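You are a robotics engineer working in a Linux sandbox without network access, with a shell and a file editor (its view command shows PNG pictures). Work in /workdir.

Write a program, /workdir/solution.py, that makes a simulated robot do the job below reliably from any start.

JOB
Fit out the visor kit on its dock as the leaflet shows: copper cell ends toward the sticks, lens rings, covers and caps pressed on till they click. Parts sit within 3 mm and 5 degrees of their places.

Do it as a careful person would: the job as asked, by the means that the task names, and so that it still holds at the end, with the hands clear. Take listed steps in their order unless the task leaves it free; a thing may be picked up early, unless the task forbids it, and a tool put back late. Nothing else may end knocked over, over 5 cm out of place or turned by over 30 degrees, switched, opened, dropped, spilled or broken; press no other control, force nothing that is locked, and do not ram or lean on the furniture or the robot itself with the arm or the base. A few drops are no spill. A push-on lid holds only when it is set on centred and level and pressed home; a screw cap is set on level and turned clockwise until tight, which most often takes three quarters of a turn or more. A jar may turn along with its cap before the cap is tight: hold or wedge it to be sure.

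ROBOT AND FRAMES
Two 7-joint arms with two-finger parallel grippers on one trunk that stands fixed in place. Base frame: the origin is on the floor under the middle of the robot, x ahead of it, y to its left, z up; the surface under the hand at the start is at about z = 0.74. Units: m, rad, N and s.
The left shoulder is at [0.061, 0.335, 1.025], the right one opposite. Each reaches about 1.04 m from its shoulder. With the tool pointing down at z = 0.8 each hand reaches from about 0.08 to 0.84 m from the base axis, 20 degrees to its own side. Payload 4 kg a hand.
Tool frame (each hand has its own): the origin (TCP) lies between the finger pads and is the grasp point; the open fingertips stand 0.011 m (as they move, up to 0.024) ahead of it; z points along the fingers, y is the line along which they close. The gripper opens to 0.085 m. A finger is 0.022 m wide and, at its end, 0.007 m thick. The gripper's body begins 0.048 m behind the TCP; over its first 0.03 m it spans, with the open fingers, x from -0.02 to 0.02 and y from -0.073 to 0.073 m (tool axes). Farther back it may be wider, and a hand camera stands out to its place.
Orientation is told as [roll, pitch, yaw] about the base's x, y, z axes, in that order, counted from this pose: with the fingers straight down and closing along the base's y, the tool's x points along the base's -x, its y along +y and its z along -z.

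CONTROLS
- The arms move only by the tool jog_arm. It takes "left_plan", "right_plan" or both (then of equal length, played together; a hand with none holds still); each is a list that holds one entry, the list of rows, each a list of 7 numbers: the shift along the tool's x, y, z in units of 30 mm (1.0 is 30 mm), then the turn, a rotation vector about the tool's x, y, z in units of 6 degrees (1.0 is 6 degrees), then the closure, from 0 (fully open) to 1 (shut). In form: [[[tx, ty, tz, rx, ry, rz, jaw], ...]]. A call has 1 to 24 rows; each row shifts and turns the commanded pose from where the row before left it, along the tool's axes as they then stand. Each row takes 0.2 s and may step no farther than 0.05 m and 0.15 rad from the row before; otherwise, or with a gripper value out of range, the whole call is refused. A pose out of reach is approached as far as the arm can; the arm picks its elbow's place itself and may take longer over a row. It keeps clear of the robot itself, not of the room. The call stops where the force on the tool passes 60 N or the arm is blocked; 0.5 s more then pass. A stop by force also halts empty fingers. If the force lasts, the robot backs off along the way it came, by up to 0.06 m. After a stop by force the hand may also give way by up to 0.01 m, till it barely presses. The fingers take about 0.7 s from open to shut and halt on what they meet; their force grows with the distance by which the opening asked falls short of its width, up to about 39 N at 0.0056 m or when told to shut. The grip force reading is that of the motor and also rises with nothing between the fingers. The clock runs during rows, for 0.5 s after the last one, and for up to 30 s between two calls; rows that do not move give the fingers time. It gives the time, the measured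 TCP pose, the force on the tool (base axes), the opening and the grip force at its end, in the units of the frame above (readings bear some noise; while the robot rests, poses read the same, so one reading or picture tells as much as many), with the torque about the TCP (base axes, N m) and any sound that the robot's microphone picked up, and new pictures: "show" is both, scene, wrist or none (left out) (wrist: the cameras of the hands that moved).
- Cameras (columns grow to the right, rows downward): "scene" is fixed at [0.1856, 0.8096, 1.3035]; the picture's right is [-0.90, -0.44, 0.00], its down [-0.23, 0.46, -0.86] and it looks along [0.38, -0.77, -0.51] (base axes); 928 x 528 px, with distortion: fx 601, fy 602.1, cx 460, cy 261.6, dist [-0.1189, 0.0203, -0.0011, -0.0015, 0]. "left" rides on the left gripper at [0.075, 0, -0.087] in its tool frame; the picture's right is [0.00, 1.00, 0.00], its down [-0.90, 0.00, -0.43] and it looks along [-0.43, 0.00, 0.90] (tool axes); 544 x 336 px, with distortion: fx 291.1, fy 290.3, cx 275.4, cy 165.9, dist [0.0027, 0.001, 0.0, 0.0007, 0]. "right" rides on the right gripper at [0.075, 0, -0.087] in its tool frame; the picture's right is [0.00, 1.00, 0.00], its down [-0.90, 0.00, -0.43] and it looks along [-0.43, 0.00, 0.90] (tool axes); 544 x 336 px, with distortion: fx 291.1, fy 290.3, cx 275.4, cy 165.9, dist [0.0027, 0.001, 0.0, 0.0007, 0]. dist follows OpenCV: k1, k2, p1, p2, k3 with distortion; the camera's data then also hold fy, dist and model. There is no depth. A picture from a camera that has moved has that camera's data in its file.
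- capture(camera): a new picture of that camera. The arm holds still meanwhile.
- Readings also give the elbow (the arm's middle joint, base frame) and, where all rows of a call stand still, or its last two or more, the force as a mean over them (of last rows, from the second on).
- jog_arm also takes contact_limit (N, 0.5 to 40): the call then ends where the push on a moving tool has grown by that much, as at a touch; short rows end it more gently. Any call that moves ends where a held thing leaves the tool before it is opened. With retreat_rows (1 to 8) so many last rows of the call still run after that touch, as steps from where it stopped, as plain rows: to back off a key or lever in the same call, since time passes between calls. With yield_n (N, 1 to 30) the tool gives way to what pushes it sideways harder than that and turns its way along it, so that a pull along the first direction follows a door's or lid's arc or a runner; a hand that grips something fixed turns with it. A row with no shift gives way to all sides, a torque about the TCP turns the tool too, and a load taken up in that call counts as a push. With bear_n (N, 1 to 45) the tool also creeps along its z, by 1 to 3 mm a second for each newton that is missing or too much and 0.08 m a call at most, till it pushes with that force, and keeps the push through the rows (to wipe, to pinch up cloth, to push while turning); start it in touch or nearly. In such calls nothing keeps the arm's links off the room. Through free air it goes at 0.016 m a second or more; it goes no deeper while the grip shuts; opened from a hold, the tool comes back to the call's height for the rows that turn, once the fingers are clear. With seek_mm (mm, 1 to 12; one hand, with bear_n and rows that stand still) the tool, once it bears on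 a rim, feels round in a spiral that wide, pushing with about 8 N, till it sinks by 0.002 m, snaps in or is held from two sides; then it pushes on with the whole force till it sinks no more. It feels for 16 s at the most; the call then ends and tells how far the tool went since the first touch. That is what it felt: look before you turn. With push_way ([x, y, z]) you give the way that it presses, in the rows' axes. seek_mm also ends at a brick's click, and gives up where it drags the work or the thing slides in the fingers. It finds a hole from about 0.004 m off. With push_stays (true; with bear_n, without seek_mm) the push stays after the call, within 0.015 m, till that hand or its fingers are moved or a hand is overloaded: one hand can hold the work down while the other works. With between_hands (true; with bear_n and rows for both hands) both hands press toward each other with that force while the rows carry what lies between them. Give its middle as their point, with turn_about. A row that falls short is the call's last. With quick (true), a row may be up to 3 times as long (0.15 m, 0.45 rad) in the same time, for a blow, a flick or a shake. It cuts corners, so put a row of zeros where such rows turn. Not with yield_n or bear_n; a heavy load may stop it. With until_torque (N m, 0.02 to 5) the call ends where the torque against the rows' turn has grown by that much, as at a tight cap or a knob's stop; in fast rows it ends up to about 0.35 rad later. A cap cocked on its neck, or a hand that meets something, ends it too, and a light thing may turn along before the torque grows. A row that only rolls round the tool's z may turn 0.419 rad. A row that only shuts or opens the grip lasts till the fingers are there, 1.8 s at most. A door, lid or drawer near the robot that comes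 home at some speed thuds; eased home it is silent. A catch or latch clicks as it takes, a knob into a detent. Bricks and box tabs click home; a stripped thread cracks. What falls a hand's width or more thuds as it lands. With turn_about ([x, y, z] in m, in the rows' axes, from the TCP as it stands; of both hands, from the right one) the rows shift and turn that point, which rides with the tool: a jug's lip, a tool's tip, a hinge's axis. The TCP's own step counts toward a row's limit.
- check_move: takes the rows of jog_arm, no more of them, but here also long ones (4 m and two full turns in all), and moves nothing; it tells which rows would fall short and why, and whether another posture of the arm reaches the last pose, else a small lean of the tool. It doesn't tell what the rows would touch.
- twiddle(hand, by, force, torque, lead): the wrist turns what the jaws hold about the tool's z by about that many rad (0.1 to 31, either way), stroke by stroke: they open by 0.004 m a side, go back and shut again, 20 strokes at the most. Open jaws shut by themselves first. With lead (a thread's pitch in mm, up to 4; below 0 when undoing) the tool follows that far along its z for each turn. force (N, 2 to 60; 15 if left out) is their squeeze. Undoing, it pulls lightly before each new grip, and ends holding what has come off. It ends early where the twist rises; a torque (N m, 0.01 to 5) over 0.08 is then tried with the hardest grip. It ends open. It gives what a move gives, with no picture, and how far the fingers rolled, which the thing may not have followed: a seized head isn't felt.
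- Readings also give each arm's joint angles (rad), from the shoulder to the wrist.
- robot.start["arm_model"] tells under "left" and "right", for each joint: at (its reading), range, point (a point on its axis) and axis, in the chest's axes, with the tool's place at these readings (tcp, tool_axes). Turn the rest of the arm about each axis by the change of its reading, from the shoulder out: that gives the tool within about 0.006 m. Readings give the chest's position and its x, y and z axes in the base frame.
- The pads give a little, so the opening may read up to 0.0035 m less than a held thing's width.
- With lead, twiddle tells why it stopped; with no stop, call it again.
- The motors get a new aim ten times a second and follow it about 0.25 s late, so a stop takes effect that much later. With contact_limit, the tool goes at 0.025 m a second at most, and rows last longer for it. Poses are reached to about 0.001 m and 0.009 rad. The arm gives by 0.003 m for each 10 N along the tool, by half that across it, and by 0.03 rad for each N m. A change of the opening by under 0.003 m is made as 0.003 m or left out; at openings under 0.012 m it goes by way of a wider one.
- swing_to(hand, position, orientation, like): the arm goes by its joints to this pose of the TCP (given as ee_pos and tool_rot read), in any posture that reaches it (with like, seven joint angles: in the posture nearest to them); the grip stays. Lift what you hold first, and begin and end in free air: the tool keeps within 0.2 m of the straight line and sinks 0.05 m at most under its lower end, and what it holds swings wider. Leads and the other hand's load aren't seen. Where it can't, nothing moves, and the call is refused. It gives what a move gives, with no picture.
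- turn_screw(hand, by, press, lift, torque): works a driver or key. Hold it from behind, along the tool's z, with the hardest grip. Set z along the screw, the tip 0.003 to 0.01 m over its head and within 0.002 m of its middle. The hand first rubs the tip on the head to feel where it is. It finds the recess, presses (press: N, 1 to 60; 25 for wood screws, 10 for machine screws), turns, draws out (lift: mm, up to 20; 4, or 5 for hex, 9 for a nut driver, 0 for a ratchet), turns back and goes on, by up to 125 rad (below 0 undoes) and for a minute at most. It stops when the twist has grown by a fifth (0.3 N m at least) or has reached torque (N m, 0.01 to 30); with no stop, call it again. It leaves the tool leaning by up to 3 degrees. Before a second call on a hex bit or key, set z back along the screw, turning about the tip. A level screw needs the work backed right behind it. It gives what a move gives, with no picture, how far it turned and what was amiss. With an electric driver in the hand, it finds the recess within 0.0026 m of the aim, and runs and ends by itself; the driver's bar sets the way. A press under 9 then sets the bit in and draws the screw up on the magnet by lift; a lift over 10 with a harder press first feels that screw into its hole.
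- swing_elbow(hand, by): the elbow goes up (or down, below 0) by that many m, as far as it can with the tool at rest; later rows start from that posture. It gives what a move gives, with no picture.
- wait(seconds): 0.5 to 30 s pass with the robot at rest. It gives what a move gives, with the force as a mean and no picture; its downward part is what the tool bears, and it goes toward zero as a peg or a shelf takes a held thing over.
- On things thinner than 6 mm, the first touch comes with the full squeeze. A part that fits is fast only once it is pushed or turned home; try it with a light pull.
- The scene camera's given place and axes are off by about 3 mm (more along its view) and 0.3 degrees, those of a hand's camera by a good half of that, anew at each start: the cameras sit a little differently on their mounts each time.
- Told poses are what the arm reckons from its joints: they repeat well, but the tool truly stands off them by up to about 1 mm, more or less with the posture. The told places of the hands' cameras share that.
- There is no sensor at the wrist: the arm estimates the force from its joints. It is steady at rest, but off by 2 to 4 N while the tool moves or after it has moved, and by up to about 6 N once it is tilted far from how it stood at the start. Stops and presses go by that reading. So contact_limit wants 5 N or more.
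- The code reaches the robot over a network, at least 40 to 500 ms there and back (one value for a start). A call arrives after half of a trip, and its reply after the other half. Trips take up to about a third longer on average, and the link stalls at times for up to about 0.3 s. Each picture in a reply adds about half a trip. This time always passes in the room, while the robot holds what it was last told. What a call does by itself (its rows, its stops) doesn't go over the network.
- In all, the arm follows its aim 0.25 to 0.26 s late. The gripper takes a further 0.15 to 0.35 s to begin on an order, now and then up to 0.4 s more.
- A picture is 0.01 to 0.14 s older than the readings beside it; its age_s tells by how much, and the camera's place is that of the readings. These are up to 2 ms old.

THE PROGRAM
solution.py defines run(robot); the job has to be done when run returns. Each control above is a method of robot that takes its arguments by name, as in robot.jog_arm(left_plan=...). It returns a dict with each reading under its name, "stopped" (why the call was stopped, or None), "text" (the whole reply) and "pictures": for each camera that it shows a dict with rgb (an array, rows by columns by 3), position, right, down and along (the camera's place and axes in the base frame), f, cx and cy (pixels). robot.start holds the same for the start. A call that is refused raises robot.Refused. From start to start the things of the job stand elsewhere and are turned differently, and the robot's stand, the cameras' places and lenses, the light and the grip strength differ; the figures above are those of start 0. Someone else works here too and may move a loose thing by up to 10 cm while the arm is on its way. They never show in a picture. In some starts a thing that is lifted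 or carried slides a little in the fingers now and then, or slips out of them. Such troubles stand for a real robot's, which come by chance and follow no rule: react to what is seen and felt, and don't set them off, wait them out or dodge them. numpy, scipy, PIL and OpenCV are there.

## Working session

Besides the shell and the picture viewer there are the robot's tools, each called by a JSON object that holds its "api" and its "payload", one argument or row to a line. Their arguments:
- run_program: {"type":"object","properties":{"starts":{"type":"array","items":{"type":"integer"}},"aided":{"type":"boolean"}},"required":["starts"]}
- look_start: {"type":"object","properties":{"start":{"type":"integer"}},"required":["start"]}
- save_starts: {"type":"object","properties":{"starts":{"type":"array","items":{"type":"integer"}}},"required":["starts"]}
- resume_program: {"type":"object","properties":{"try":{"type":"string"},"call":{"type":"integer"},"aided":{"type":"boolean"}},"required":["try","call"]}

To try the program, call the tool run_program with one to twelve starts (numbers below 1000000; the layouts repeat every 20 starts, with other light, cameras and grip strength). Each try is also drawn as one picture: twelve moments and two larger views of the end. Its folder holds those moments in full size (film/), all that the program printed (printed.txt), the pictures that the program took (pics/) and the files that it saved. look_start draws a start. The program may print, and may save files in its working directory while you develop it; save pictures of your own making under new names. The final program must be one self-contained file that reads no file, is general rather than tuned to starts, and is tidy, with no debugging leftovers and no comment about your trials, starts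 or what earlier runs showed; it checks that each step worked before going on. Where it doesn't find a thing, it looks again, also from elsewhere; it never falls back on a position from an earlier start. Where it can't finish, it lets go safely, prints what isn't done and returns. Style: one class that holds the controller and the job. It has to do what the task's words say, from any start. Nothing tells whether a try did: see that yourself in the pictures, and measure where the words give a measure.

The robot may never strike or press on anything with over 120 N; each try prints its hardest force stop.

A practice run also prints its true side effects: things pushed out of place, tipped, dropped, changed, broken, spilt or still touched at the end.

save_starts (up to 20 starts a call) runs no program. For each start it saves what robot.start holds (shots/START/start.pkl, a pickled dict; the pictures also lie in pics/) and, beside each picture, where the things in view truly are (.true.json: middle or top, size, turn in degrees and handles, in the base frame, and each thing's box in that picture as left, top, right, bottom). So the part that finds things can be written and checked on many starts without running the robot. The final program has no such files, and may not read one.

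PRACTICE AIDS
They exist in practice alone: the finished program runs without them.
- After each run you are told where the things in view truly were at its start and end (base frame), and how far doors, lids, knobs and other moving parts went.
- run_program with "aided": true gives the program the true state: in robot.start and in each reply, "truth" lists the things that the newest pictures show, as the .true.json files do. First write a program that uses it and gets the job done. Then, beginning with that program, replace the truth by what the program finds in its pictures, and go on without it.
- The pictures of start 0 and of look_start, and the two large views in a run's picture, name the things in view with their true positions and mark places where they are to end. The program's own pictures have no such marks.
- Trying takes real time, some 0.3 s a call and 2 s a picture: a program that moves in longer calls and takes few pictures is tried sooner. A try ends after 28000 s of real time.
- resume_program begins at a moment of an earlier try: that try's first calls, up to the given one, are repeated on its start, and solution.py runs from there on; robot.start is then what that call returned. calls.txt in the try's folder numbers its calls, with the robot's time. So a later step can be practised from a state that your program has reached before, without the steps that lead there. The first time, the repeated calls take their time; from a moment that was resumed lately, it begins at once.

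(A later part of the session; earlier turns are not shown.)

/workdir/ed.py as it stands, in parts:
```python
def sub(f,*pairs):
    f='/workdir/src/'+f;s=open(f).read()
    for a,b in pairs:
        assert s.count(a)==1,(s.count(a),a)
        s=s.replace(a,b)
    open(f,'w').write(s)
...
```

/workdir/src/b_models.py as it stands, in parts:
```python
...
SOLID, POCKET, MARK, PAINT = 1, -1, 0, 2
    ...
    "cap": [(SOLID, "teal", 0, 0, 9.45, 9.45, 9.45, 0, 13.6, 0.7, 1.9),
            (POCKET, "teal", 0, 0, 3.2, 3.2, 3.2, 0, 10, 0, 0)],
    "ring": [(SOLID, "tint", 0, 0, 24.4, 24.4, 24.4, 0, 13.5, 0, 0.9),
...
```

```bash
cd /workdir && sed -n 300,832p src/f_job.py
```

```text
        loose = [part for part in self.parts if not part.seat]
        loose = [self.dock, *sorted(loose, key=lambda part: (part.kind == "cover", -part.model.half.max()))]
        known = [(None, 0) if thing.pose is None else self.judge(thing, thing.pose, views) for thing in loose]
        for thing, (_, score) in zip(loose[1:], known[1:]):
            if score < 0.5:
                self.move_to_pose(thing, None)
        for thing, (pose, score) in zip(loose, known):
            if score < 0.5:
                pose, score = best_fit([(pose, score + 0.05), self.search(thing, views)])
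            self.note("FOUND", thing.name, score, pose is not None and middle_of(thing, pose) / MM, pose is not None and pose[2, :3])  #DEV
            if score > FOUND:
                self.move_to_pose(thing, pose)
        return [thing for thing in loose if thing.pose is None]

    def find_strays(self, views):
        """Takes a part that merely lies in its seat for loose again if it shows clearly somewhere else."""
        for part in self.parts:
            if part.seat and part.pose is not None and not needs_pressing(part.seat):
                here = self.score_in_place(part, views)
                pose, score = self.search(part, views) if here < FOUND else (None, 0)
                self.note("FOUND in seat", part.name, here, score)  #DEV
                if score > max(here + 0.2, 0.4) and not lies_in(part, pose, part.seat):
                    part.seat.done, part.seat = False, None
                    self.move_to_pose(part, pose)

    def score_in_place(self, thing, views):
        """How well the pictures bear out that a thing is where it was."""
        others = self.things(thing)
        pose, share = fit_pose(thing.model, thing.pose, views, SEATED, (4, 3, 2, 1.5), others)
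        return share * colour_match(thing, pose, views, others) ** 0.5

    def survey(self):
        """Looks over the table, from further places too until everything is found."""
        views = []
        for sweep in SWEEPS:
            views += [view for hand in HANDS for view in self.sweep(hand, *sweep)]
            is_first = self.board.pose is None
            self.find_board(views)
            if is_first:
                self.furnish()
            missing = self.find_all(views)
            if not missing:
                break
            for thing in missing:
                thing.handled = thing is not self.dock
        self.find_strays(views)

    def relocate(self, part, views):
        """Finds the part in pictures from close by; returns whether it is there."""
        pose, score = self.judge(part, part.pose, views)
        if score < SURE or part.kind == "cap" or part.handled:
            pose, score = best_fit([(pose, score + 0.05), self.search(part, views)])
        self.note("relocated", part.name, score, (middle_of(part, pose) - middle_of(part)) / MM, pose[2, :3])  #DEV
        if score > FOUND:
            self.move_to_pose(part, right_way_round(part, pose, views))
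        return score > FOUND

    def is_free(self, hand, tool):
        return arm_angles(hand, tool) is not None and self.headroom(hand, [tool]) > 0.016

    def lookout(self, hand, tool, height):
        """Two poses to look from: one off to the side, then one straight over the tool pose."""
        over = max((shifted(tool, UP * lift) for lift in np.arange(height, 0.2, 0.015)),
                   key=lambda pose: (arm_angles(hand, pose, 0.04) is not None, round(min(self.headroom(hand, [pose]), 0.016), 3)))
        inward = unit((SHOULDERS[hand] - over[:3, 3]) * (1, 1, 0))
        sides = sorted((tool[:3, 1], -tool[:3, 1]), key=lambda side: -side @ inward)
        for lift, side in product((0.03, 0.06, 0.09), (*sides, inward)):
            aside = shifted(over, UP * lift + side * (1, 1, 0) * 0.055)
            if self.is_free(hand, aside):
                return [aside, over]
        return [over]

    def view_from(self, hand, poses):
        views = []
        for pose in poses:
            self.travel(hand, pose)
            views.append(self.look(hand))
        return views

    def refit_host(self, host, views):
        """Measures the place of the thing that is to take a part; if it has shifted, so has the dock."""
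        def fit(shift):
            guess = shifted(host.pose, (*shift, 0))
            return fit_pose(host.model, guess, views, SEATED, things=self.things(host))

        pose, share = fit((0, 0))
        if share < SURE:
            pose, share = best_fit(map(fit, product(np.arange(-10, 11, 5) * MM, repeat=2)))
        shift = middle_of(host, pose) - middle_of(host)
        self.note("host", host.name, shift / MM, np.degrees(turn_vector(pose @ inverse(host.pose))), share)  #DEV
        if share < FOUND:
            raise RuntimeError(f"the {host.name} is not where it was")
        if np.linalg.norm(shift) > 3 * MM:
            self.move_to_pose(self.dock, shifted(self.dock.pose, shift * (1, 1, 0)))
        self.move_to_pose(host, pose)
        if host.seat:
            host.local = inverse(host.seat.host.pose) @ pose

    def check_hold(self, views):
        """Measures how the part sits between the fingers, and whether it has slid."""
        hold = self.hold
        near = [Record(**{**vars(view), "pose": self.mount[hold.hand], "tool": np.eye(4), "load": []}) for view in views]

        def fit(x, z, pitch, spread):
            guess = frame((x * MM, 0, z * MM), turn([0, pitch, 0])) @ hold.pose
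            return fit_pose(hold.part.model, guess, near, spread, (8, 6, 4, 3, 2, 1.5, 1.5))

        pose, share = fit(0, 0, 0, GRIPPED)
        slides = product((-6, 0, 6), (-7, 0, 6), (-0.3, 0, 0.3)) if share < 0.7 else [(0, 0, 0)]
        slid, slid_share = best_fit(fit(*slide, SLID) for slide in slides)
        self.note("hold", (middle_of(hold.part, pose) - middle_of(hold.part, hold.pose)) / MM, np.degrees(turn_vector(pose @ inverse(hold.pose))), share, "SLID" if slid_share > share + 0.1 else "or", (middle_of(hold.part, slid) - middle_of(hold.part, hold.pose)) / MM, np.degrees(turn_vector(slid @ inverse(hold.pose))), slid_share)  #DEV
        if max(share, slid_share) < FOUND:
            raise RuntimeError(f"the {hold.part.name} does not sit as it was gripped")
        hold.pose = slid if slid_share > share + 0.1 else pose
        for view in views:
            view.load = [Record(model=hold.part.model, pose=view.tool @ hold.pose)]

    # Planning

    def effort(self, hand, tool, opening, obstacles):
        """How awkward it is to have the fingers there; infinite if they can't be."""
        lean = tilt_of(-tool[:3, 2])
        angles = [arm_angles(hand, shifted(tool, UP * lift)) for lift in (0, 0.12)]
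        if lean > 1.05 or angles[0] is None or angles[1] is None:
            return np.inf
        points, margins = hand_points(round(min(opening, WIDE_OPEN), 3))
        points = carry(tool, points)
        room = (distance_to(obstacles, points, 0.012) - margins).min()
        if room < 0.7 * MM:
            return np.inf
        side_room = (distance_to(obstacles, points + UP * 4 * MM, 0.012) - margins).min()
        strain = max(abs(angles[0][6]) - 2.3, 0) + 2 * max(0.5 - angles[1][3], 0) + 4 * max(-HANDS[hand] * tool[1, 3] - 0.15, 0)
        strain += 30 * (0.11 - distance_to(self.room, wrist_of(tool)[None], 0.11)[0])
        return 1.5 * lean + 0.2 * lean * np.sign(-tool[2, 0]) + strain + max(5 * MM - side_room, 0) / (2.5 * MM) + max(1.5 * MM - room, 0) / MM

    def detour(self, hand, tool):
        """The cost of taking the hand from where it is to a pose."""
        change = inverse(self.tool[hand]) @ tool
        return 0.15 * np.linalg.norm(turn_vector(change)) + np.linalg.norm(change[:3, 3])

    def plan(self, part, goals):
        """The best hand and grip to bring the part to one of goals(grip), which yields (dislike, pose, seat)."""
        best, known = None, {}

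        def effort(hand, tool, opening, obstacles):
            key = hand, opening, (tool.round(4) + 0.0).tobytes()
            if key not in known:
                known[key] = self.effort(hand, tool, opening, obstacles)
            return known[key]

        chance = np.random.default_rng(part.troubles)
        grips = [(dislike + 0.4 * part.troubles * chance.random(), grip, width) for dislike, grip, width in grips_on(part)]
        grips.sort(key=lambda grip: grip[0] + 3 * tilt_of(-(part.pose @ grip[1])[:3, 2]))
        for hand in HANDS:
            parked = new_thing("hand", self.rest_pose(OTHER_HAND[hand]) @ frame((0, 0, 0.2), turn([np.pi, 0, 0])))
            around = [parked, *self.room, *self.surroundings(part)]
            for dislike, grip, width in grips:
                tool = part.pose @ grip
                cost = dislike + self.detour(hand, tool)
                if best and cost + 1.3 * tilt_of(-tool[:3, 2]) >= best.cost:
                    continue
                pick, gap = min((effort(hand, tool, width + gap, [part, *around]) + extra, gap)
                                for gap, extra in ((0.014, 0), (0.008, 0.3), (0.005, 0.9)))
                pick = max(pick, effort(hand, tool, width - 0.002, around)) if pick < np.inf else pick
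                if pick == np.inf:
                    continue
                for extra, goal, seat in goals(grip):
                    total = cost + pick + extra
                    end = goal @ grip
                    if best and total + 1.3 * tilt_of(-end[:3, 2]) >= best.cost:
                        continue
                    if part.kind == "cell" and seat:
                        end = shifted(end, UP * 0.01)
                    total += effort(hand, end, width + 0.006, around)
                    if total < (best.cost if best else np.inf):
                        best = Record(cost=total, hand=hand, grip=grip, width=width, gap=gap, goal=goal, seat=seat)
        return best

    def seat_goals(self, seats):
        goals = [(0, seat.host.pose @ pose, seat) for seat in seats for pose in seat.poses]
        return lambda grip: goals

    def free_spots(self, part):
        """Level places near the robot with room for the part and the fingers, best first."""
        radius = np.linalg.norm(part.model.half[:2] if is_upright(part) else part.model.half)
        ring = outline(1, 1, 1, 0.3)[0]
        spots = []
        for x, y in product(np.arange(0.33 + radius, 0.8, 0.02), np.arange(-0.36, 0.37, 0.03)):
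            floors = floor_height([self.board], (x, y) + ring * (radius + 0.012))
            floor = floors.max()
            around = np.vstack([np.insert((x, y) + ring * r, 2, floor + 0.007, axis=1)
                                for r in np.linspace(0, radius + 0.03, 6)])
            if np.ptp(floors) < MM and distance_to(self.surroundings(part), around).min() > 0.006:
                spots.append(np.array([x, y, floor]))
        spots.sort(key=lambda spot: np.hypot(spot[0] - 0.42, spot[1]) + 0.3 * np.linalg.norm(spot - middle_of(part)))
        chosen = []
        for spot in spots:
            if all(np.linalg.norm(spot - other) > 0.06 for other in chosen):
                chosen.append(spot)
        return chosen[:8]

    def spot_goals(self, part, spots, turns):
        """Poses of the part set down at the spots, level or tipped toward upright by one of the turns, in degrees.

        A part that is left lying has its top end toward the robot or the side, where a hand gets at it."""
        rest = (inverse(resting_frame(part, part.pose)) @ part.pose)[:3, :3]
        up = own_up(part.kind)

        def goals(grip):
            for angle, way in product(turns, (1, -1) if any(turns) else (1,)):
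                axes = turn(rest @ grip[:3, 1] * np.radians(angle * way)) @ rest
                if angle and (axes @ up)[2] < (rest @ up)[2] + 0.45:
                    continue
                height = -((part.model.edges[:, :3] - part.model.middle) @ axes[2]).min()
                for (rank, spot), yaw in product(enumerate(spots), np.arange(12) * np.pi / 6):
                    goal = frame(spot + UP * height, turn(UP * yaw) @ axes) @ frame(-part.model.middle)
                    toward = goal[0, :3] @ up
                    if angle or abs((axes @ up)[2]) > 0.5 or -0.8 < toward < -0.2:
                        yield 0.1 * rank + (90 - angle) % 90 / 25 + max(toward, 0), goal, None
        return goals

    def progress(self, part, seats):
        """The best plan that seats the part or, if it isn't upright, tips it toward that."""
        if is_upright(part):
            return self.plan(part, self.seat_goals(seats))
        return self.plan(part, self.spot_goals(part, self.free_spots(part), TIPPING.get(part.kind, (90, 82))))

    def next_move(self, part, seats):
        """A plan that makes progress if there is a good one, else one to a free spot from where there is."""
        best = self.progress(part, seats)
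        for spot in self.free_spots(part) if best is None or best.cost > 3.8 else ():
            plan = self.plan(part, self.spot_goals(part, [spot], (0,)))
            if plan:
                there, part.pose = part.pose, plan.goal
                onward = self.progress(part, seats)
                part.pose = there
                if onward:
                    return best if best and best.cost < plan.cost + onward.cost + 1 else plan
        return best

    def pressing_pose(self, part, opening):
        """The hand and tool pose that set the fingertips squarely on the middle of a seated part."""
        seat = part.seat
        top = middle_of(part, seat.poses[0]) + UP * abs(own_up(part.kind) @ part.model.half)
        options = []
        for hand, angle, pitch in product(HANDS, range(90, 450, 30 if part.kind in ("ring", "cap") else 180), (0, 8, -8, 16, -16)):
            lean = np.radians(pitch)
            axes = turn(UP * np.radians(angle)) @ POINTING_DOWN @ turn([0, lean, 0])
            pinch = top + UP * (6 * abs(np.sin(lean)) + 6 * np.cos(lean) + 5) * MM
            tool = seat.host.pose @ frame(pinch - axes[:, 2] * (fingertip(opening) - 0.011), axes)
            cost = 3 * abs(lean) + self.detour(hand, tool)
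            options.append((cost + self.effort(hand, shifted(tool, UP * 4 * MM), opening, self.room + self.things(part)), hand, tool))
        cost, hand, tool = min(options, key=lambda option: option[0])
        if cost == np.inf:
            raise RuntimeError(f"no finger gets at the {part.name}")
        return hand, tool

    # Handling

    def rise(self, hand, up=UP, by=0.045):
        self.line(hand, shifted(self.tool[hand], up * by), stride=0.015)

    def approach(self, part, seats):
        """Plans a move, and looks at the part from over its grip until plan and sight agree."""
        plan, misses, doubts = self.next_move(part, seats), 0, 0
        for _ in range(7):
            if plan is None:
                break
            hand, aimed = plan.hand, part.pose @ plan.grip
            self.note("plan", part.name, hand, plan.cost, plan.gap, bool(plan.seat), np.degrees(tilt_of(-aimed[:3, 2])), np.degrees(tilt_of(-(plan.goal @ plan.grip)[:3, 2])))  #DEV
            self.park(OTHER_HAND[hand])
            self.open_wide(hand)
            views = self.view_from(hand, self.lookout(hand, aimed, 0.05 + part.model.half.max() / 2))
            if not self.relocate(part, views):
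                misses += 1
                if misses < 2:
                    continue
                self.mirages.append((part.name, middle_of(part)))
                raise RuntimeError(f"the {part.name} is not where it was")
            plan = self.next_move(part, seats)
            if plan and plan.hand == hand and is_near(aimed, part.pose @ plan.grip):
                if self.hover(part, plan) or doubts:
                    return plan
                doubts += 1
        raise RuntimeError(f"no grip on the {part.name}")

    def hover(self, part, plan):
        """Takes the fingers to just over the grip; returns whether the part still lies there."""
        tool = part.pose @ plan.grip
        self.set_jaws(plan.hand, plan.width + plan.gap)
        self.line(plan.hand, shifted(tool, way_out(tool) * 0.04))
        score = self.score_in_place(part, [self.look(plan.hand)])
        self.note("hover", part.name, score)  #DEV
        return score > FOUND

    def pick_up(self, part, plan):
        hand, tool = plan.hand, part.pose @ plan.grip
        up = way_out(tool)
        self.line(hand, tool, stride=0.005, contact_limit=8)
        if self.height_over(hand, tool, up) > 2.5 * MM:
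            self.report(hand, tool, "met")  #DEV
            raise RuntimeError(f"the fingers met something at the {part.name}")
        self.set_jaws(hand, plan.width - 0.011 if plan.width > 0.025 else 0)
        opening = self.state[f"{hand}_opening"]
        self.note("gripped", opening, self.state[f"{hand}_grasp_force"], self.state[f"{hand}_contact_force"], (self.tool[hand][:3, 3] - tool[:3, 3]) / MM)  #DEV
        part.handled |= opening > self.jaws[hand] + 2 * MM
        if not -0.004 < opening - plan.width < 0.002:
            self.set_jaws(hand, max(opening, plan.width) + plan.gap)
            raise RuntimeError(f"the fingers missed the {part.name}")
        self.hold = Record(hand=hand, part=part, pose=inverse(plan.grip), width=plan.width, origin=part.pose)
        self.move_to_pose(part, None)
        self.clicked = self.pressed = False
        self.line(hand, shifted(self.tool[hand], up * 0.025), stride=0.01)

    def height_over(self, hand, tool, up):
        return (self.tool[hand][:3, 3] - tool[:3, 3]) @ up

    def give_up_hold(self):
        """Notes that the held part is no longer held, and where it left the hand."""
        hold, self.hold = self.hold, None
        self.move_to_pose(hold.part, unrolled(hold.part, self.tool[hold.hand] @ hold.pose))
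        return hold.part

    def let_go(self, up):
        hand, width = self.hold.hand, self.hold.width
        self.give_up_hold()
        self.set_jaws(hand, width + 0.006)
        self.rise(hand, up)

    def set_down(self, goal):
        """Lowers the held part to a pose until it touches, and leaves it there."""
        hand, part = self.hold.hand, self.hold.part
        tool = goal @ inverse(self.hold.pose)
        self.travel(hand, self.lookout(hand, tool, 0.02)[-1])
        self.line(hand, shifted(tool, -UP * 3 * MM), stride=0.003, contact_limit=6)
        self.report(hand, tool, "down")  #DEV
        self.let_go(UP)
        self.move_to_pose(part, self.resting_poses(part, part.pose)[0])

    def bear(self, hand, up, force, **options):
        """Pushes against the direction up with a force in N."""
        way = (-up @ self.tool[hand][:3, :3]).round(4).tolist()
        self.follow(hand, [self.tool[hand]] * 9, bear_n=force, push_way=way, **options)

    def ease_off(self, hand, up):
        self.bear(hand, up, 6)
        self.rise(hand, up, 3 * MM)

    def line_up(self, seat, local):
        """Holds the part just over its seat, by sight; returns the tool's pose with the part in the seat."""
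        hand = self.hold.hand
        views = self.view_from(hand, self.lookout(hand, seat.host.pose @ local @ inverse(self.hold.pose), seat.depth + 0.03))
        for gap in (0.008, 0.004):
            self.check_hold(views)
            self.refit_host(seat.host, views)
            tool = seat.host.pose @ local @ inverse(self.hold.pose)
            if arm_angles(hand, tool, 0.08) is None or tilt_of(-tool[:3, 2]) > 1.1:
                raise RuntimeError(f"the {seat.name} sits too far askew in the fingers")
            self.line(hand, shifted(tool, seat.host.pose[:3, 2] * (seat.depth + gap)), stride=0.02)
            if gap > 0.004:
                views.append(self.look(hand))
        return tool

    def finger_stop(self, seat, tool):
        """How far over the tool pose the fingers come down on the host."""
        points, up = carry(tool, hand_points(round(self.hold.width, 3))[0]), seat.host.pose[:3, 2]
        lifts = np.arange(0, 0.02, MM)
        return next((lift for lift in lifts if distance_to([seat.host], points + up * lift).min() > 0), lifts[-1])

    def push_in(self, seat, tool):
        """Lowers the held part into its seat and pushes; returns whether it went in as far as the fingers let it."""
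        hand, up = self.hold.hand, seat.host.pose[:3, 2]
        stop = self.finger_stop(seat, tool)

        def is_in():
            return self.clicked or self.height_over(hand, tool, up) < max(stop + 2.5 * MM, 3.5 * MM)

        self.line(hand, shifted(tool, -up * 0.002), stride=0.002, contact_limit=8)
        self.report(hand, tool, f"touch(stop{stop / MM:.0f})")  #DEV
        self.bear(hand, up, 12 if seat.clicks else 8)
        self.report(hand, tool, "press1")  #DEV
        if not is_in() and seat.name != "cell":
            self.bear(hand, up, 10, seek_mm=4)
            self.report(hand, tool, "seek")  #DEV
        went_in = is_in()
        for force in (22, 32) if seat.clicks and went_in and stop < 2 * MM else ():
            if not self.clicked:
                self.bear(hand, up, force)
                self.report(hand, tool, f"press{force}")  #DEV
        self.ease_off(hand, up)
        self.report(hand, tool, "eased")  #DEV
        return went_in or self.clicked

    def insert(self, plan):
        """Brings the held part into its seat, trying afresh if it catches, and lets go of it."""
        seat, part, up = plan.seat, self.hold.part, plan.seat.host.pose[:3, 2]
        local = inverse(seat.host.pose) @ plan.goal
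        if not self.push_in(seat, self.line_up(seat, local)):
            self.rise(plan.hand, up, 0.02)
            tool = self.line_up(seat, local)
            if not self.push_in(seat, tool) and self.height_over(plan.hand, tool, up) > seat.depth - MM:
                raise RuntimeError(f"the {part.name} does not go into its place")
        self.let_go(up)
        self.move_to_pose(part, seat.host.pose @ local)

    def press(self, part):
        """Presses a part that lies in its seat home with the fingertips; returns whether it went home."""
        seat, up = part.seat, part.seat.host.pose[:3, 2]
        opening = {"ring": 0.034, "cover": 0.01}.get(part.kind, 0.0)
        hand, tool = self.pressing_pose(part, opening)
        self.park(OTHER_HAND[hand])
        self.travel(hand, self.lookout(hand, tool, 0.03)[-1])
        self.set_jaws(hand, opening)
        self.line(hand, shifted(tool, up * 0.02))
        self.line(hand, shifted(tool, -up * 0.002), stride=0.003, contact_limit=8)
        self.report(hand, tool, "ftouch")  #DEV
        for force in (15, 25, 35, 45) if self.height_over(hand, tool, up) < seat.depth + 2 * MM else ():
            if not self.clicked:
                self.bear(hand, up, force if seat.clicks else min(force, 40))
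                self.report(hand, tool, f"fpress{force}")  #DEV
        self.ease_off(hand, up)
        self.report(hand, tool, "feased")  #DEV
        is_down = self.height_over(hand, tool, up) < 3 * MM
        self.rise(hand, up)
        self.pressed = True
        return self.clicked if seat.clicks else is_down

    def inspect(self, part):
        """Looks at a seated part from two sides; returns its pose, and whether that is in its place."""
        seat = part.seat
        hand = min(HANDS, key=lambda name: np.linalg.norm(self.tool[name][:3, 3] - middle_of(part)))
        self.open_wide(hand)
        views = self.view_from(hand, self.lookout(hand, self.tool[hand], 0.015)[::-1])
        self.refit_host(seat.host, views)
        pose, share = fit_pose(part.model, part.pose, views, (0.003,) * 3 + (0.1,) * 3, things=self.things(part))
        shift, angle = seat_error(part, pose, seat)
        self.note("seated", part.name, shift / MM, np.degrees(angle), share, self.clicked)  #DEV
        leeway = 2 if needs_pressing(seat) else 1
        return pose, share > FOUND and np.linalg.norm(shift) < 3 * MM * leeway and angle < np.radians(5) * leeway

    def secure(self, part, seat):
        """Presses a part that lies in its seat home if it needs that; its click or a look tells that it sits."""
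        part.seat, part.local = seat, inverse(seat.host.pose) @ part.pose
        try:
            is_home = self.clicked or not needs_pressing(seat) or self.press(part)
            pose, in_place = (None, True) if seat.clicks and is_home else self.inspect(part)
            seat.done = is_home and in_place
        finally:
            part.seat = seat if seat.done else None
        self.clicked = False
        if not seat.done:
            self.move_to_pose(part, pose)
            raise RuntimeError(f"the {part.name} does not sit right")

    def recover(self):
        """Puts back what is held, draws the hands clear and looks everything over afresh."""
        for hand in HANDS:
            if self.tool[hand][2, 3] < TABLE_TOP + 0.13:
                self.rise(hand)
        if self.hold:
            self.set_down(self.hold.origin)
        self.survey()

    # The job

    def next_step(self):
        """The open seats of the leaflet's first unfinished step, and the part to go on with."""
        seats = [seat for seat in self.seats if not seat.done]
        parts = [part for part in self.parts if seats and part.name == seats[0].name and not part.seat]
        part = min(parts, key=lambda part: part.troubles // 3, default=None)
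        return part, [seat for seat in seats if seat.name == part.name]

    def advance(self, part, seats):
        """Takes a part one move nearer to sitting in one of the seats."""
        if part.pose is None or self.dock.pose is None:
            raise RuntimeError(f"the {part.name if part.pose is None else 'dock'} is nowhere to be seen")
        for seat in seats:
            if lies_in(part, part.pose, seat) and (self.clicked or not self.pressed or not seat.clicks):
                self.secure(part, seat)
                return
        plan = self.approach(part, seats)
        self.pick_up(part, plan)
        if plan.seat:
            self.insert(plan)
            self.secure(part, plan.seat)
        else:
            self.set_down(plan.goal)

    def work(self):
        """Goes through the leaflet, looking everything over at the start, after any trouble and at the end."""
        attempts, must_look = Counter(), True
        while must_look or self.next_step()[0]:
            part, seats = self.next_step()
            attempts[part and part.name] += 1
            if max(attempts.values()) > ATTEMPTS:
                return
            try:
                if must_look:
                    self.recover()
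                    part, seats = self.next_step()
                if part:
                    self.advance(part, seats)
                must_look = part is not None and not self.next_step()[0]
            except (RuntimeError, ValueError, self.robot.Refused) as trouble:
                print(f"Trying again: {trouble}.")
                self.note("TROUBLE", trouble)  #DEV
                must_look = True
                if part:
                    part.troubles += 1

    def withdraw(self):
        """Lets go of anything held where it finds support, and takes both hands clear."""
        if self.hold:
            hand = self.hold.hand
            self.line(hand, shifted(self.tool[hand], -UP * 0.3), stride=0.005, contact_limit=6)
            self.let_go(UP)
        for hand in HANDS:
            self.park(hand)

    def run(self):
        try:
            for hand in reversed(HANDS):
                self.swing(hand, self.rest_pose(hand))
            self.work()
            self.withdraw()
        except (RuntimeError, ValueError, self.robot.Refused) as trouble:
            print(f"Stopped: {trouble}.")
        undone = [seat.name for seat in self.seats if not seat.done]
        print(f"Not done: {', '.join(undone)}." if undone else "The kit is fitted out.")


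def run(robot):
    VisorKit(robot).run()
```

```bash
cd /workdir && cat hb2.py hb3.py both.sh build.py ed.py src/z_debug.py tr.py
```

```text
from hb import *
import det,collections
half=int(sys.argv[1]);S=collections.defaultdict(list)
for i,(run,seq) in enumerate(carries('012,017')):
    if i%2!=half or len(seq)<3 or seq[2]['t']-seq[0]['t']>8: continue
    seq=seq[:3];k=VisorKit(det.NS(start=det.ST));hand=seq[0]['hand'];k.mount[hand]=seq[0]['mount'];p=new_thing(seq[0]['hold'][0])
    k.hold=Record(hand=hand,part=p,pose=seq[0]['hold'][1].copy());R=[true_hold(e) for e in seq];vs=[r[0] for r in R];N=[]
    if any(r[2] is None for r in R): continue
    k.note=lambda *a:N.append(a)
    def err():
        d=np.mean([(u['centre']-middle_of(p,v.tool@k.hold.pose))@v.tool[:3,:3]/MM for v,_,u in R],0)
        return np.r_[d,0 if p.kind=='cell' else np.mean([np.degrees(tilt_of((v.tool@k.hold.pose)[:3,2]))-u['tilt'] for v,_,u in R[:2]])]
    e0=err()
    try: k.check_hold(vs[:2]);k.check_hold(vs)
    except RuntimeError as x: print(run,round(seq[0]['t']),x);continue
    e1=err();S[p.kind].append(np.r_[e0,e1,N[-1][3]])
    if np.linalg.norm(e1[:3])>2.3 or abs(e1[3])>3 or any(n[4]=='SLID' for n in N): print(run[1:3]+run[9:],round(seq[0]['t']),p.kind,e0.round(0),'->',e1.round(0),*['%.2f %s %.2f'%(n[3],n[4],n[7]) for n in N],sep=' ')
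pickle.dump(dict(S),open(f'/tmp/h{half}.pkl','wb'))
from hb import *
import det
want=[a.split(':') for a in sys.argv[1:]];ims=[]
for run,seq in carries('012,017'):
    if [run[1:3]+run[9:],str(round(seq[0]['t']))] not in want: continue
    p=new_thing(seq[0]['hold'][0]);P=seq[0]['hold'][1];near=[]
    for e in seq[:2]:
        v=make_view(e['pic'],e['opening'],e['mount']);v.pose,v.tool=e['mount'],np.eye(4);near.append(v)
    a,sa=fit_pose(p.model,P,near,GRIPPED,(8,6,4,3,2,1.5,1.5));b,sb=fit_pose(p.model,P,near,SLID,(8,6,4,3,2,1.5,1.5))
    ims+=[draw(near[1],[(p.model,q)],out=380,txt='%s %.2f'%(run[9:],s),half=38 if p.kind=='cap' else None,g=.5) for q,s in ((P,0),(a,sa))]
grid(ims,'/workdir/v/a.png',4)
export OMP_NUM_THREADS=1 OPENBLAS_NUM_THREADS=1
python3 "$@" 0 > /tmp/o0.txt 2>&1 & python3 "$@" 1 > /tmp/o1.txt 2>&1; wait; cat /tmp/o0.txt /tmp/o1.txt
import sys,glob,re
mode=sys.argv[1]
s=''.join(open(f).read() for f in sorted(glob.glob('/workdir/src/[a-f]_*.py')))
if mode=='final':
    s=''.join(l for l in s.splitlines(True) if '#DEV' not in l)
else:
    if mode=='aided': s+=open('/workdir/src/z_aided.py').read()
    s+=open('/workdir/src/z_debug.py').read()
    for f in sys.argv[2:]: s+=open(f).read()
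open('/workdir/solution.py','w').write(s);compile(s,'solution.py','exec');print(len(s.splitlines()),'lines')
def sub(f,*pairs):
    f='/workdir/src/'+f;s=open(f).read()
    for a,b in pairs:
        assert s.count(a)==1,(s.count(a),a)
        s=s.replace(a,b)
    open(f,'w').write(s)
def span(f,a,b,new):
    f='/workdir/src/'+f;s=open(f).read();i=s.index(a);j=s.index(b,i) if b else len(s)
    open(f,'w').write(s[:i]+new+s[j:])
import pickle,time,traceback,builtins
np.set_printoptions(precision=2,suppress=True,linewidth=250)
_out=open('notes.txt','w');_log=[]
def _note(self,*a):
    print('%.0f'%self.state['t'],*[round(float(x),4 if abs(x)<0.1 else 2) if isinstance(x,(float,np.floating)) else x for x in a],file=_out,flush=True)
def _report(self,hand,tool,tag):
    st=self.state
    self.note('   ',tag,(self.tool[hand][:3,3]-tool[:3,3])/MM,st[hand+'_contact_force'],st[hand+'_opening'],(st['stopped'] or '')[:60],{k:v for k,v in st.items() if not k.startswith(('left_','right_','chest')) and 'joints' not in k and k not in('text','t','stopped','pictures','truth')})
VisorKit.note=_note;VisorKit.report=_report
class _Spy:
    def __init__(s,r): s.r=r;s.start=r.start;s.Refused=r.Refused;s.n=0;s.low=0;s.last=r.start;s.txt=open('texts.txt','w')
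    def __getattr__(s,k):
        def f(**a):
            o=getattr(s.r,k)(**a);s.n+=1;s.last=o
            if s.n>2 and 'right_elbow' in o: s.low=min(s.low,o['right_elbow'][1])
            print('#',s.n,k,{q:(len(v[0]) if q.endswith('plan') else v) for q,v in a.items()},[(h[0],o[h+'_ee_pos'],o[h+'_contact_force'],o[h+'_opening'],o[h+'_elbow'][1]) for h in HANDS if h+'_plan' in a],'\n'+'\n'.join(l for l in o['text'].split('\n') if not l.startswith(('left','right','chest','truth'))) [:700],file=s.txt,flush=True)
            return o
        return f
_look=VisorKit.look
def _look2(self,hand):
    v=_look(self,hand);o=self.robot.last;v.truth=o.get('truth');v.n=self.robot.n
    j=self.state[hand+'_joint angles']
    _log.append(dict(joints=j,n=v.n,t=self.state['t'],hand=hand,pic=o['pictures'][hand],truth=v.truth,opening=self.state[hand+'_opening'],mount=self.mount[hand],hold=self.hold and (self.hold.part.name,self.hold.pose.copy()),things=[(t.name,t.pose.copy()) for t in self.things()]))
    return v
VisorKit.look=_look2
def run(robot):
    t0=time.time();k=VisorKit(_Spy(robot))
    try: k.run()
    except Exception: print(traceback.format_exc()[-150:]);print(traceback.format_exc(),file=_out,flush=True)
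    pickle.dump(_log,open('log.pkl','wb'));print('real',round(time.time()-t0),'cpu',round(time.process_time()),'wall',k.room[-1].pose[1,3].round(3),'elbow',k.robot.low)
"""tr.py RUNPREFIX [n]: the lines before each TROUBLE, with the truth of the last look and the next one"""
import sys,glob,pickle,numpy as np,re
W={'visor':'trial visor','pad':'face pad','wand':'control wand','cell':'battery cell','cover':'cell cover','cap':'stick cap','red ring':'red lens ring','blue ring':'blue lens ring','pack':'power pack'}
N=int(sys.argv[2]) if len(sys.argv)>2 else 3
for d in sorted(g for p in sys.argv[1].split(',') for g in glob.glob(f'runs/{p}*')):
    L=[l.rstrip() for l in open(d+'/notes.txt') if not re.match(r'\d+ +(refine|cand|peak|FOUND|ELBOW)',l)];G=None
    for i,l in enumerate(L):
        if 'TROUBLE' not in l: continue
        print('--',d[5:],l[:110])
        for x in L[max(0,i-N):i]: print('    ',re.sub(r' +',' ',x)[:125])
        G=G or pickle.load(open(d+'/log.pkl','rb'));t=int(l.split()[0]);k=[w for w in W if w in l]
        if k and G[0]['truth']:
            e=[e for e in G if e['t']<=t+.6][-1];p=e['pic']['position']
            T=sorted([u for u in e['truth'] if u['name']==W[k[0]]],key=lambda u:np.linalg.norm(np.subtract(u['centre'],p)))[:1]
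            if T:
                a=[u for e in G if t+.6<e['t']<t+45 for u in e['truth'] if u['name']==W[k[0]]];a=sorted(a,key=lambda u:np.linalg.norm(np.subtract(u['centre'],T[0]['centre'])))[:1]
                print('     truth',*[(u['centre'],u['yaw'],u['tilt']) for u in T+a])
```

```bash
cd /workdir && cat hb.py | head -40; cat /tmp/o0.txt /tmp/o1.txt | head -60
```

```text
"""carry sequences with truth: list real slides"""
from lib import *
W={'visor':'trial visor','pad':'face pad','wand':'control wand','cell':'battery cell','cover':'cell cover','cap':'stick cap','red ring':'red lens ring','blue ring':'blue lens ring','pack':'power pack'}
def carries(pref):
    for d in sorted(g for p in pref.split(',') for g in glob.glob(f'/workdir/runs/{p}*')):
        if not os.path.exists(d+'/log.pkl'): continue
        L=pickle.load(open(d+'/log.pkl','rb'));seq=[]
        for e in L+[dict(hold=None)]:
            if seq and (not e.get('hold') or e['hold'][0]!=seq[0]['hold'][0]): yield d.split('/')[-1],seq;seq=[]
            if e.get('hold') and e.get('truth'): seq.append(e)
def true_hold(e):
    v=make_view(e['pic'],e['opening'],e['mount']);p=new_thing(e['hold'][0]);w=v.tool@e['hold'][1];m=middle_of(p,w)
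    T=sorted([u for u in e['truth'] if u['name']==W[p.name]],key=lambda u:np.linalg.norm(u['centre']-m))
    return v,p,(T[0] if T else None)
if __name__=='__main__':
    import collections;S=collections.defaultdict(list)
    for run,seq in carries('011,012,013,014,015,016,017'):
        nom=seq[0]['hold'][1];out=[]
        for e in seq:
            v,p,u=true_hold(e)
            if not u: continue
            w=v.tool@nom;d=(u['centre']-middle_of(p,w))@v.tool[:3,:3]/MM
            t=np.degrees(tilt_of(w[:3,:3]@own_up(p.kind)));out.append((round(e['t']),d.round(1),round(t),u['tilt']))
        if not out: continue
        S[p.kind].append(np.r_[out[0][1],out[0][3]-out[0][2]])
        if any(np.linalg.norm(o[1])>2.6 or abs(o[2]-o[3])>3 for o in out): print(run,p.name,*['%d %s %d>%d |'%o for o in out[:4]])
    for k,v in S.items(): print(k,len(v),np.median(v,0),1.48*np.median(np.abs(v-np.median(v,0)),0))
1212 581 cap [-0. -1. -1. -0.] -> [ 0. -0. -3.  4.] 0.46 SLID 1.00 0.82 SLID 0.97
1215 513 cap [-0. -1. -1.  0.] -> [-2. -1.  2. 13.] 0.64 SLID 1.00 0.95 or 0.96
1217 240 pad [-0.  0.  7. -1.] -> [-0.  0.  1.  1.] 0.51 SLID 0.62 0.63 or 0.64
122 457 cover [ 2.  0.  0. -8.] -> [ 2.  0. -2.  1.] 0.47 SLID 0.68 0.67 SLID 0.77
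122 550 cap [-1.  1. -1.  0.] -> [-0.  1. -3.  8.] 0.73 SLID 0.87 0.86 or 0.87
129 525 cover [ 1.  1. -2. -4.] -> [ 0.  1. -2. -4.] 0.69 or 0.75 0.70 or 0.70
129 622 cap [ 1. -1. -1.  0.] -> [ 2. -1. -2.  6.] 0.77 SLID 1.00 0.92 or 0.92
1723 761 cap [ 2. -0. -0.  0.] -> [ 2. -0. -1.  2.] 0.71 SLID 0.82 0.84 or 0.82
1723 880 cap [ -3.   1.   2. -43.] -> [ 3.  0. -4.  4.] 0.17 SLID 0.79 0.60 SLID 0.88
1725 534 cap [ -0.  -0. -11.  -6.] -> [ 2. -0. -3.  5.] 0.20 SLID 0.90 0.50 SLID 0.82
1728 641 cap [ 1.  0.  0. -0.] -> [ 2.  1. -3. -2.] 0.38 SLID 0.95 0.91 or 0.81
1730 598 cap [-1.  1. -1. -1.] -> [ 0.  1. -2.  5.] 0.62 SLID 0.82 0.90 or 0.90
1732 364 cell [-3. -1. -0.  0.] -> [-2. -1.  1.  0.] 0.93 or 0.95 0.93 or 0.96
1732 1041 cap [ 0. -1. -0. -0.] -> [-1. -1.  1. 12.] 0.70 SLID 0.97 0.73 SLID 0.97
1736 777 cap [-2. -1. -0.  0.] -> [ 0. -1. -2.  5.] 0.70 SLID 0.98 0.93 or 0.88
1738 330 cell [-0. -1. -2.  0.] -> [-1. -1.  1.  0.] 0.85 SLID 0.95 0.93 or 0.93
1738 591 cap [-1. -0.  0.  0.] -> [ 1. -0. -1.  5.] 0.82 SLID 0.95 0.90 or 0.92
1212 417 cell [-2. -1. -0.  0.] -> [-2. -1.  1.  0.] 0.83 or 0.89 0.80 or 0.89
1212 626 cap [ 1.  1. -1. -1.] -> [ 1.  1. -2.  1.] 0.80 SLID 0.92 0.89 or 0.82
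1213 251 wand [ 0. -0. -1. -1.] -> [ 2. -1. -3.  0.] 0.63 SLID 0.78 0.76 or 0.76
1213 518 cap [ 0.  0. -1. -1.] -> [ 2.  0. -3.  4.] 0.00 SLID 1.00 0.95 or 0.96
1214 438 cover [ 1.  0. -2. -5.] -> [ 1.  0. -1. -3.] 0.74 or 0.78 0.78 or 0.79
1214 551 cap [ 0.  0. -0.  0.] -> [ 4.  0. -4.  7.] 0.33 SLID 0.91 0.78 or 0.67
1215 557 cap [ 0. -0. -1. -0.] -> [ 1. -0. -2.  3.] 0.80 SLID 0.98 0.93 or 0.97
122 586 cap [-0. -1. -1. -0.] -> [-1. -1. -0. 14.] 0.53 SLID 0.94 0.87 or 0.82
127 604 cap [-0. -0. -1. -0.] -> [ 0. -0. -1.  8.] 0.55 SLID 0.99 0.66 SLID 0.88
129 248 pad [ 1.  1.  7. -8.] -> [-4.  1. 14. -8.] 0.44 SLID 0.63 0.61 or 0.63
1728 556 cap [ 0. -0. -1. -0.] -> [ 1. -0. -2.  7.] 0.39 SLID 0.97 0.89 or 0.82
1730 805 cap [ 1.  0. -1.  0.] -> [ 2.  0. -1.  4.] 0.80 SLID 0.93 0.88 or 0.86
1732 429 cell [ 1.  0. -5.  0.] -> [-1.  0.  1.  0.] 0.69 SLID 0.89 0.87 or 0.87
1732 991 cap [-1.  1. -1. -0.] -> [ 1.  1. -3.  3.] 0.82 SLID 1.00 0.97 or 0.95
1736 735 cap [-0. -0. -0. -0.] -> [-1.  0.  1. 15.] 0.67 SLID 1.00 0.83 or 0.84
1738 223 pad [ 1.  1.  6. -0.] -> [ 0.  1. -0.  1.] 0.47 SLID 0.60 0.55 or 0.60
1738 639 cap [-1.  0. -1. -1.] -> [-3.  0.  3. 18.] 0.39 SLID 0.98 0.98 or 0.98
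```

```bash
cd /workdir && python3 - <<'E'
from ed import *
sub('b_models.py',('''            (POCKET, "teal", 0, 0, 3.2, 3.2, 3.2, 0, 10, 0, 0)],''','''            (MARK, "teal", 0, 0, 7.55, 7.55, 7.55, 13.6, 13.6, 0, 0),
            (POCKET, "teal", 0, 0, 3.2, 3.2, 3.2, 0, 10, 0, 0)],'''))
E
python3 hb3.py 1213:518 1738:639 1215:513 1725:534 1728:556 1736:735; grep -n "def draw" -A22 lib.py
```

```text
13:def draw(view,items,half=None,out=500,g=0.6,txt='',bodies=()):
14-    P=np.vstack([project(view,carry(p,m.edges[:,:3])) for m,p in items[:1]])
15-    c=(P.min(0)+P.max(0))/2;half=half or (P.max(0)-P.min(0)).max()/2+10;f=out/2/half
16-    M=np.array([[f,0,out/2-f*c[0]],[0,f,out/2-f*c[1]]])
17-    im=cv2.warpAffine(view.image[:,:,::-1].copy(),M,(out,out),flags=cv2.INTER_CUBIC)
18-    im=(255*(np.clip(im,0,255)/255)**g).astype(np.uint8)
19-    for m,p in items:
20-        E=visible_edges(view,m,p,bodies)
21-        if not len(E): continue
22-        for u in project(view,carry(p,E[:,:3]))*f+M[:,2]: cv2.circle(im,(int(u[0]*16),int(u[1]*16)),16,(0,0,255),-1,cv2.LINE_AA,4)
23-    return cv2.putText(im,str(txt),(5,18),0,0.55,(0,255,255),2)
24-JAWS=frame(axes=turn([-np.pi/2,0,0]))
25-MOUNTS=pickle.load(open('/workdir/mounts.pkl','rb')) if os.path.exists('/workdir/mounts.pkl') else {}
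26-def V(e,nm=None): return make_view(e['pic'],e['state'][e['hand']+'_opening'],MOUNTS.get((nm,e['hand']),CAMERA_IN_TOOL))
27-def jawview(L,h):
28-    es=[e for e in L[1:9] if e['hand']==h];v=make_view(es[0]['pic'])
29-    v.image=np.mean([make_view(e['pic']).image for e in es],axis=0);v.pose=CAMERA_IN_TOOL;return v
```

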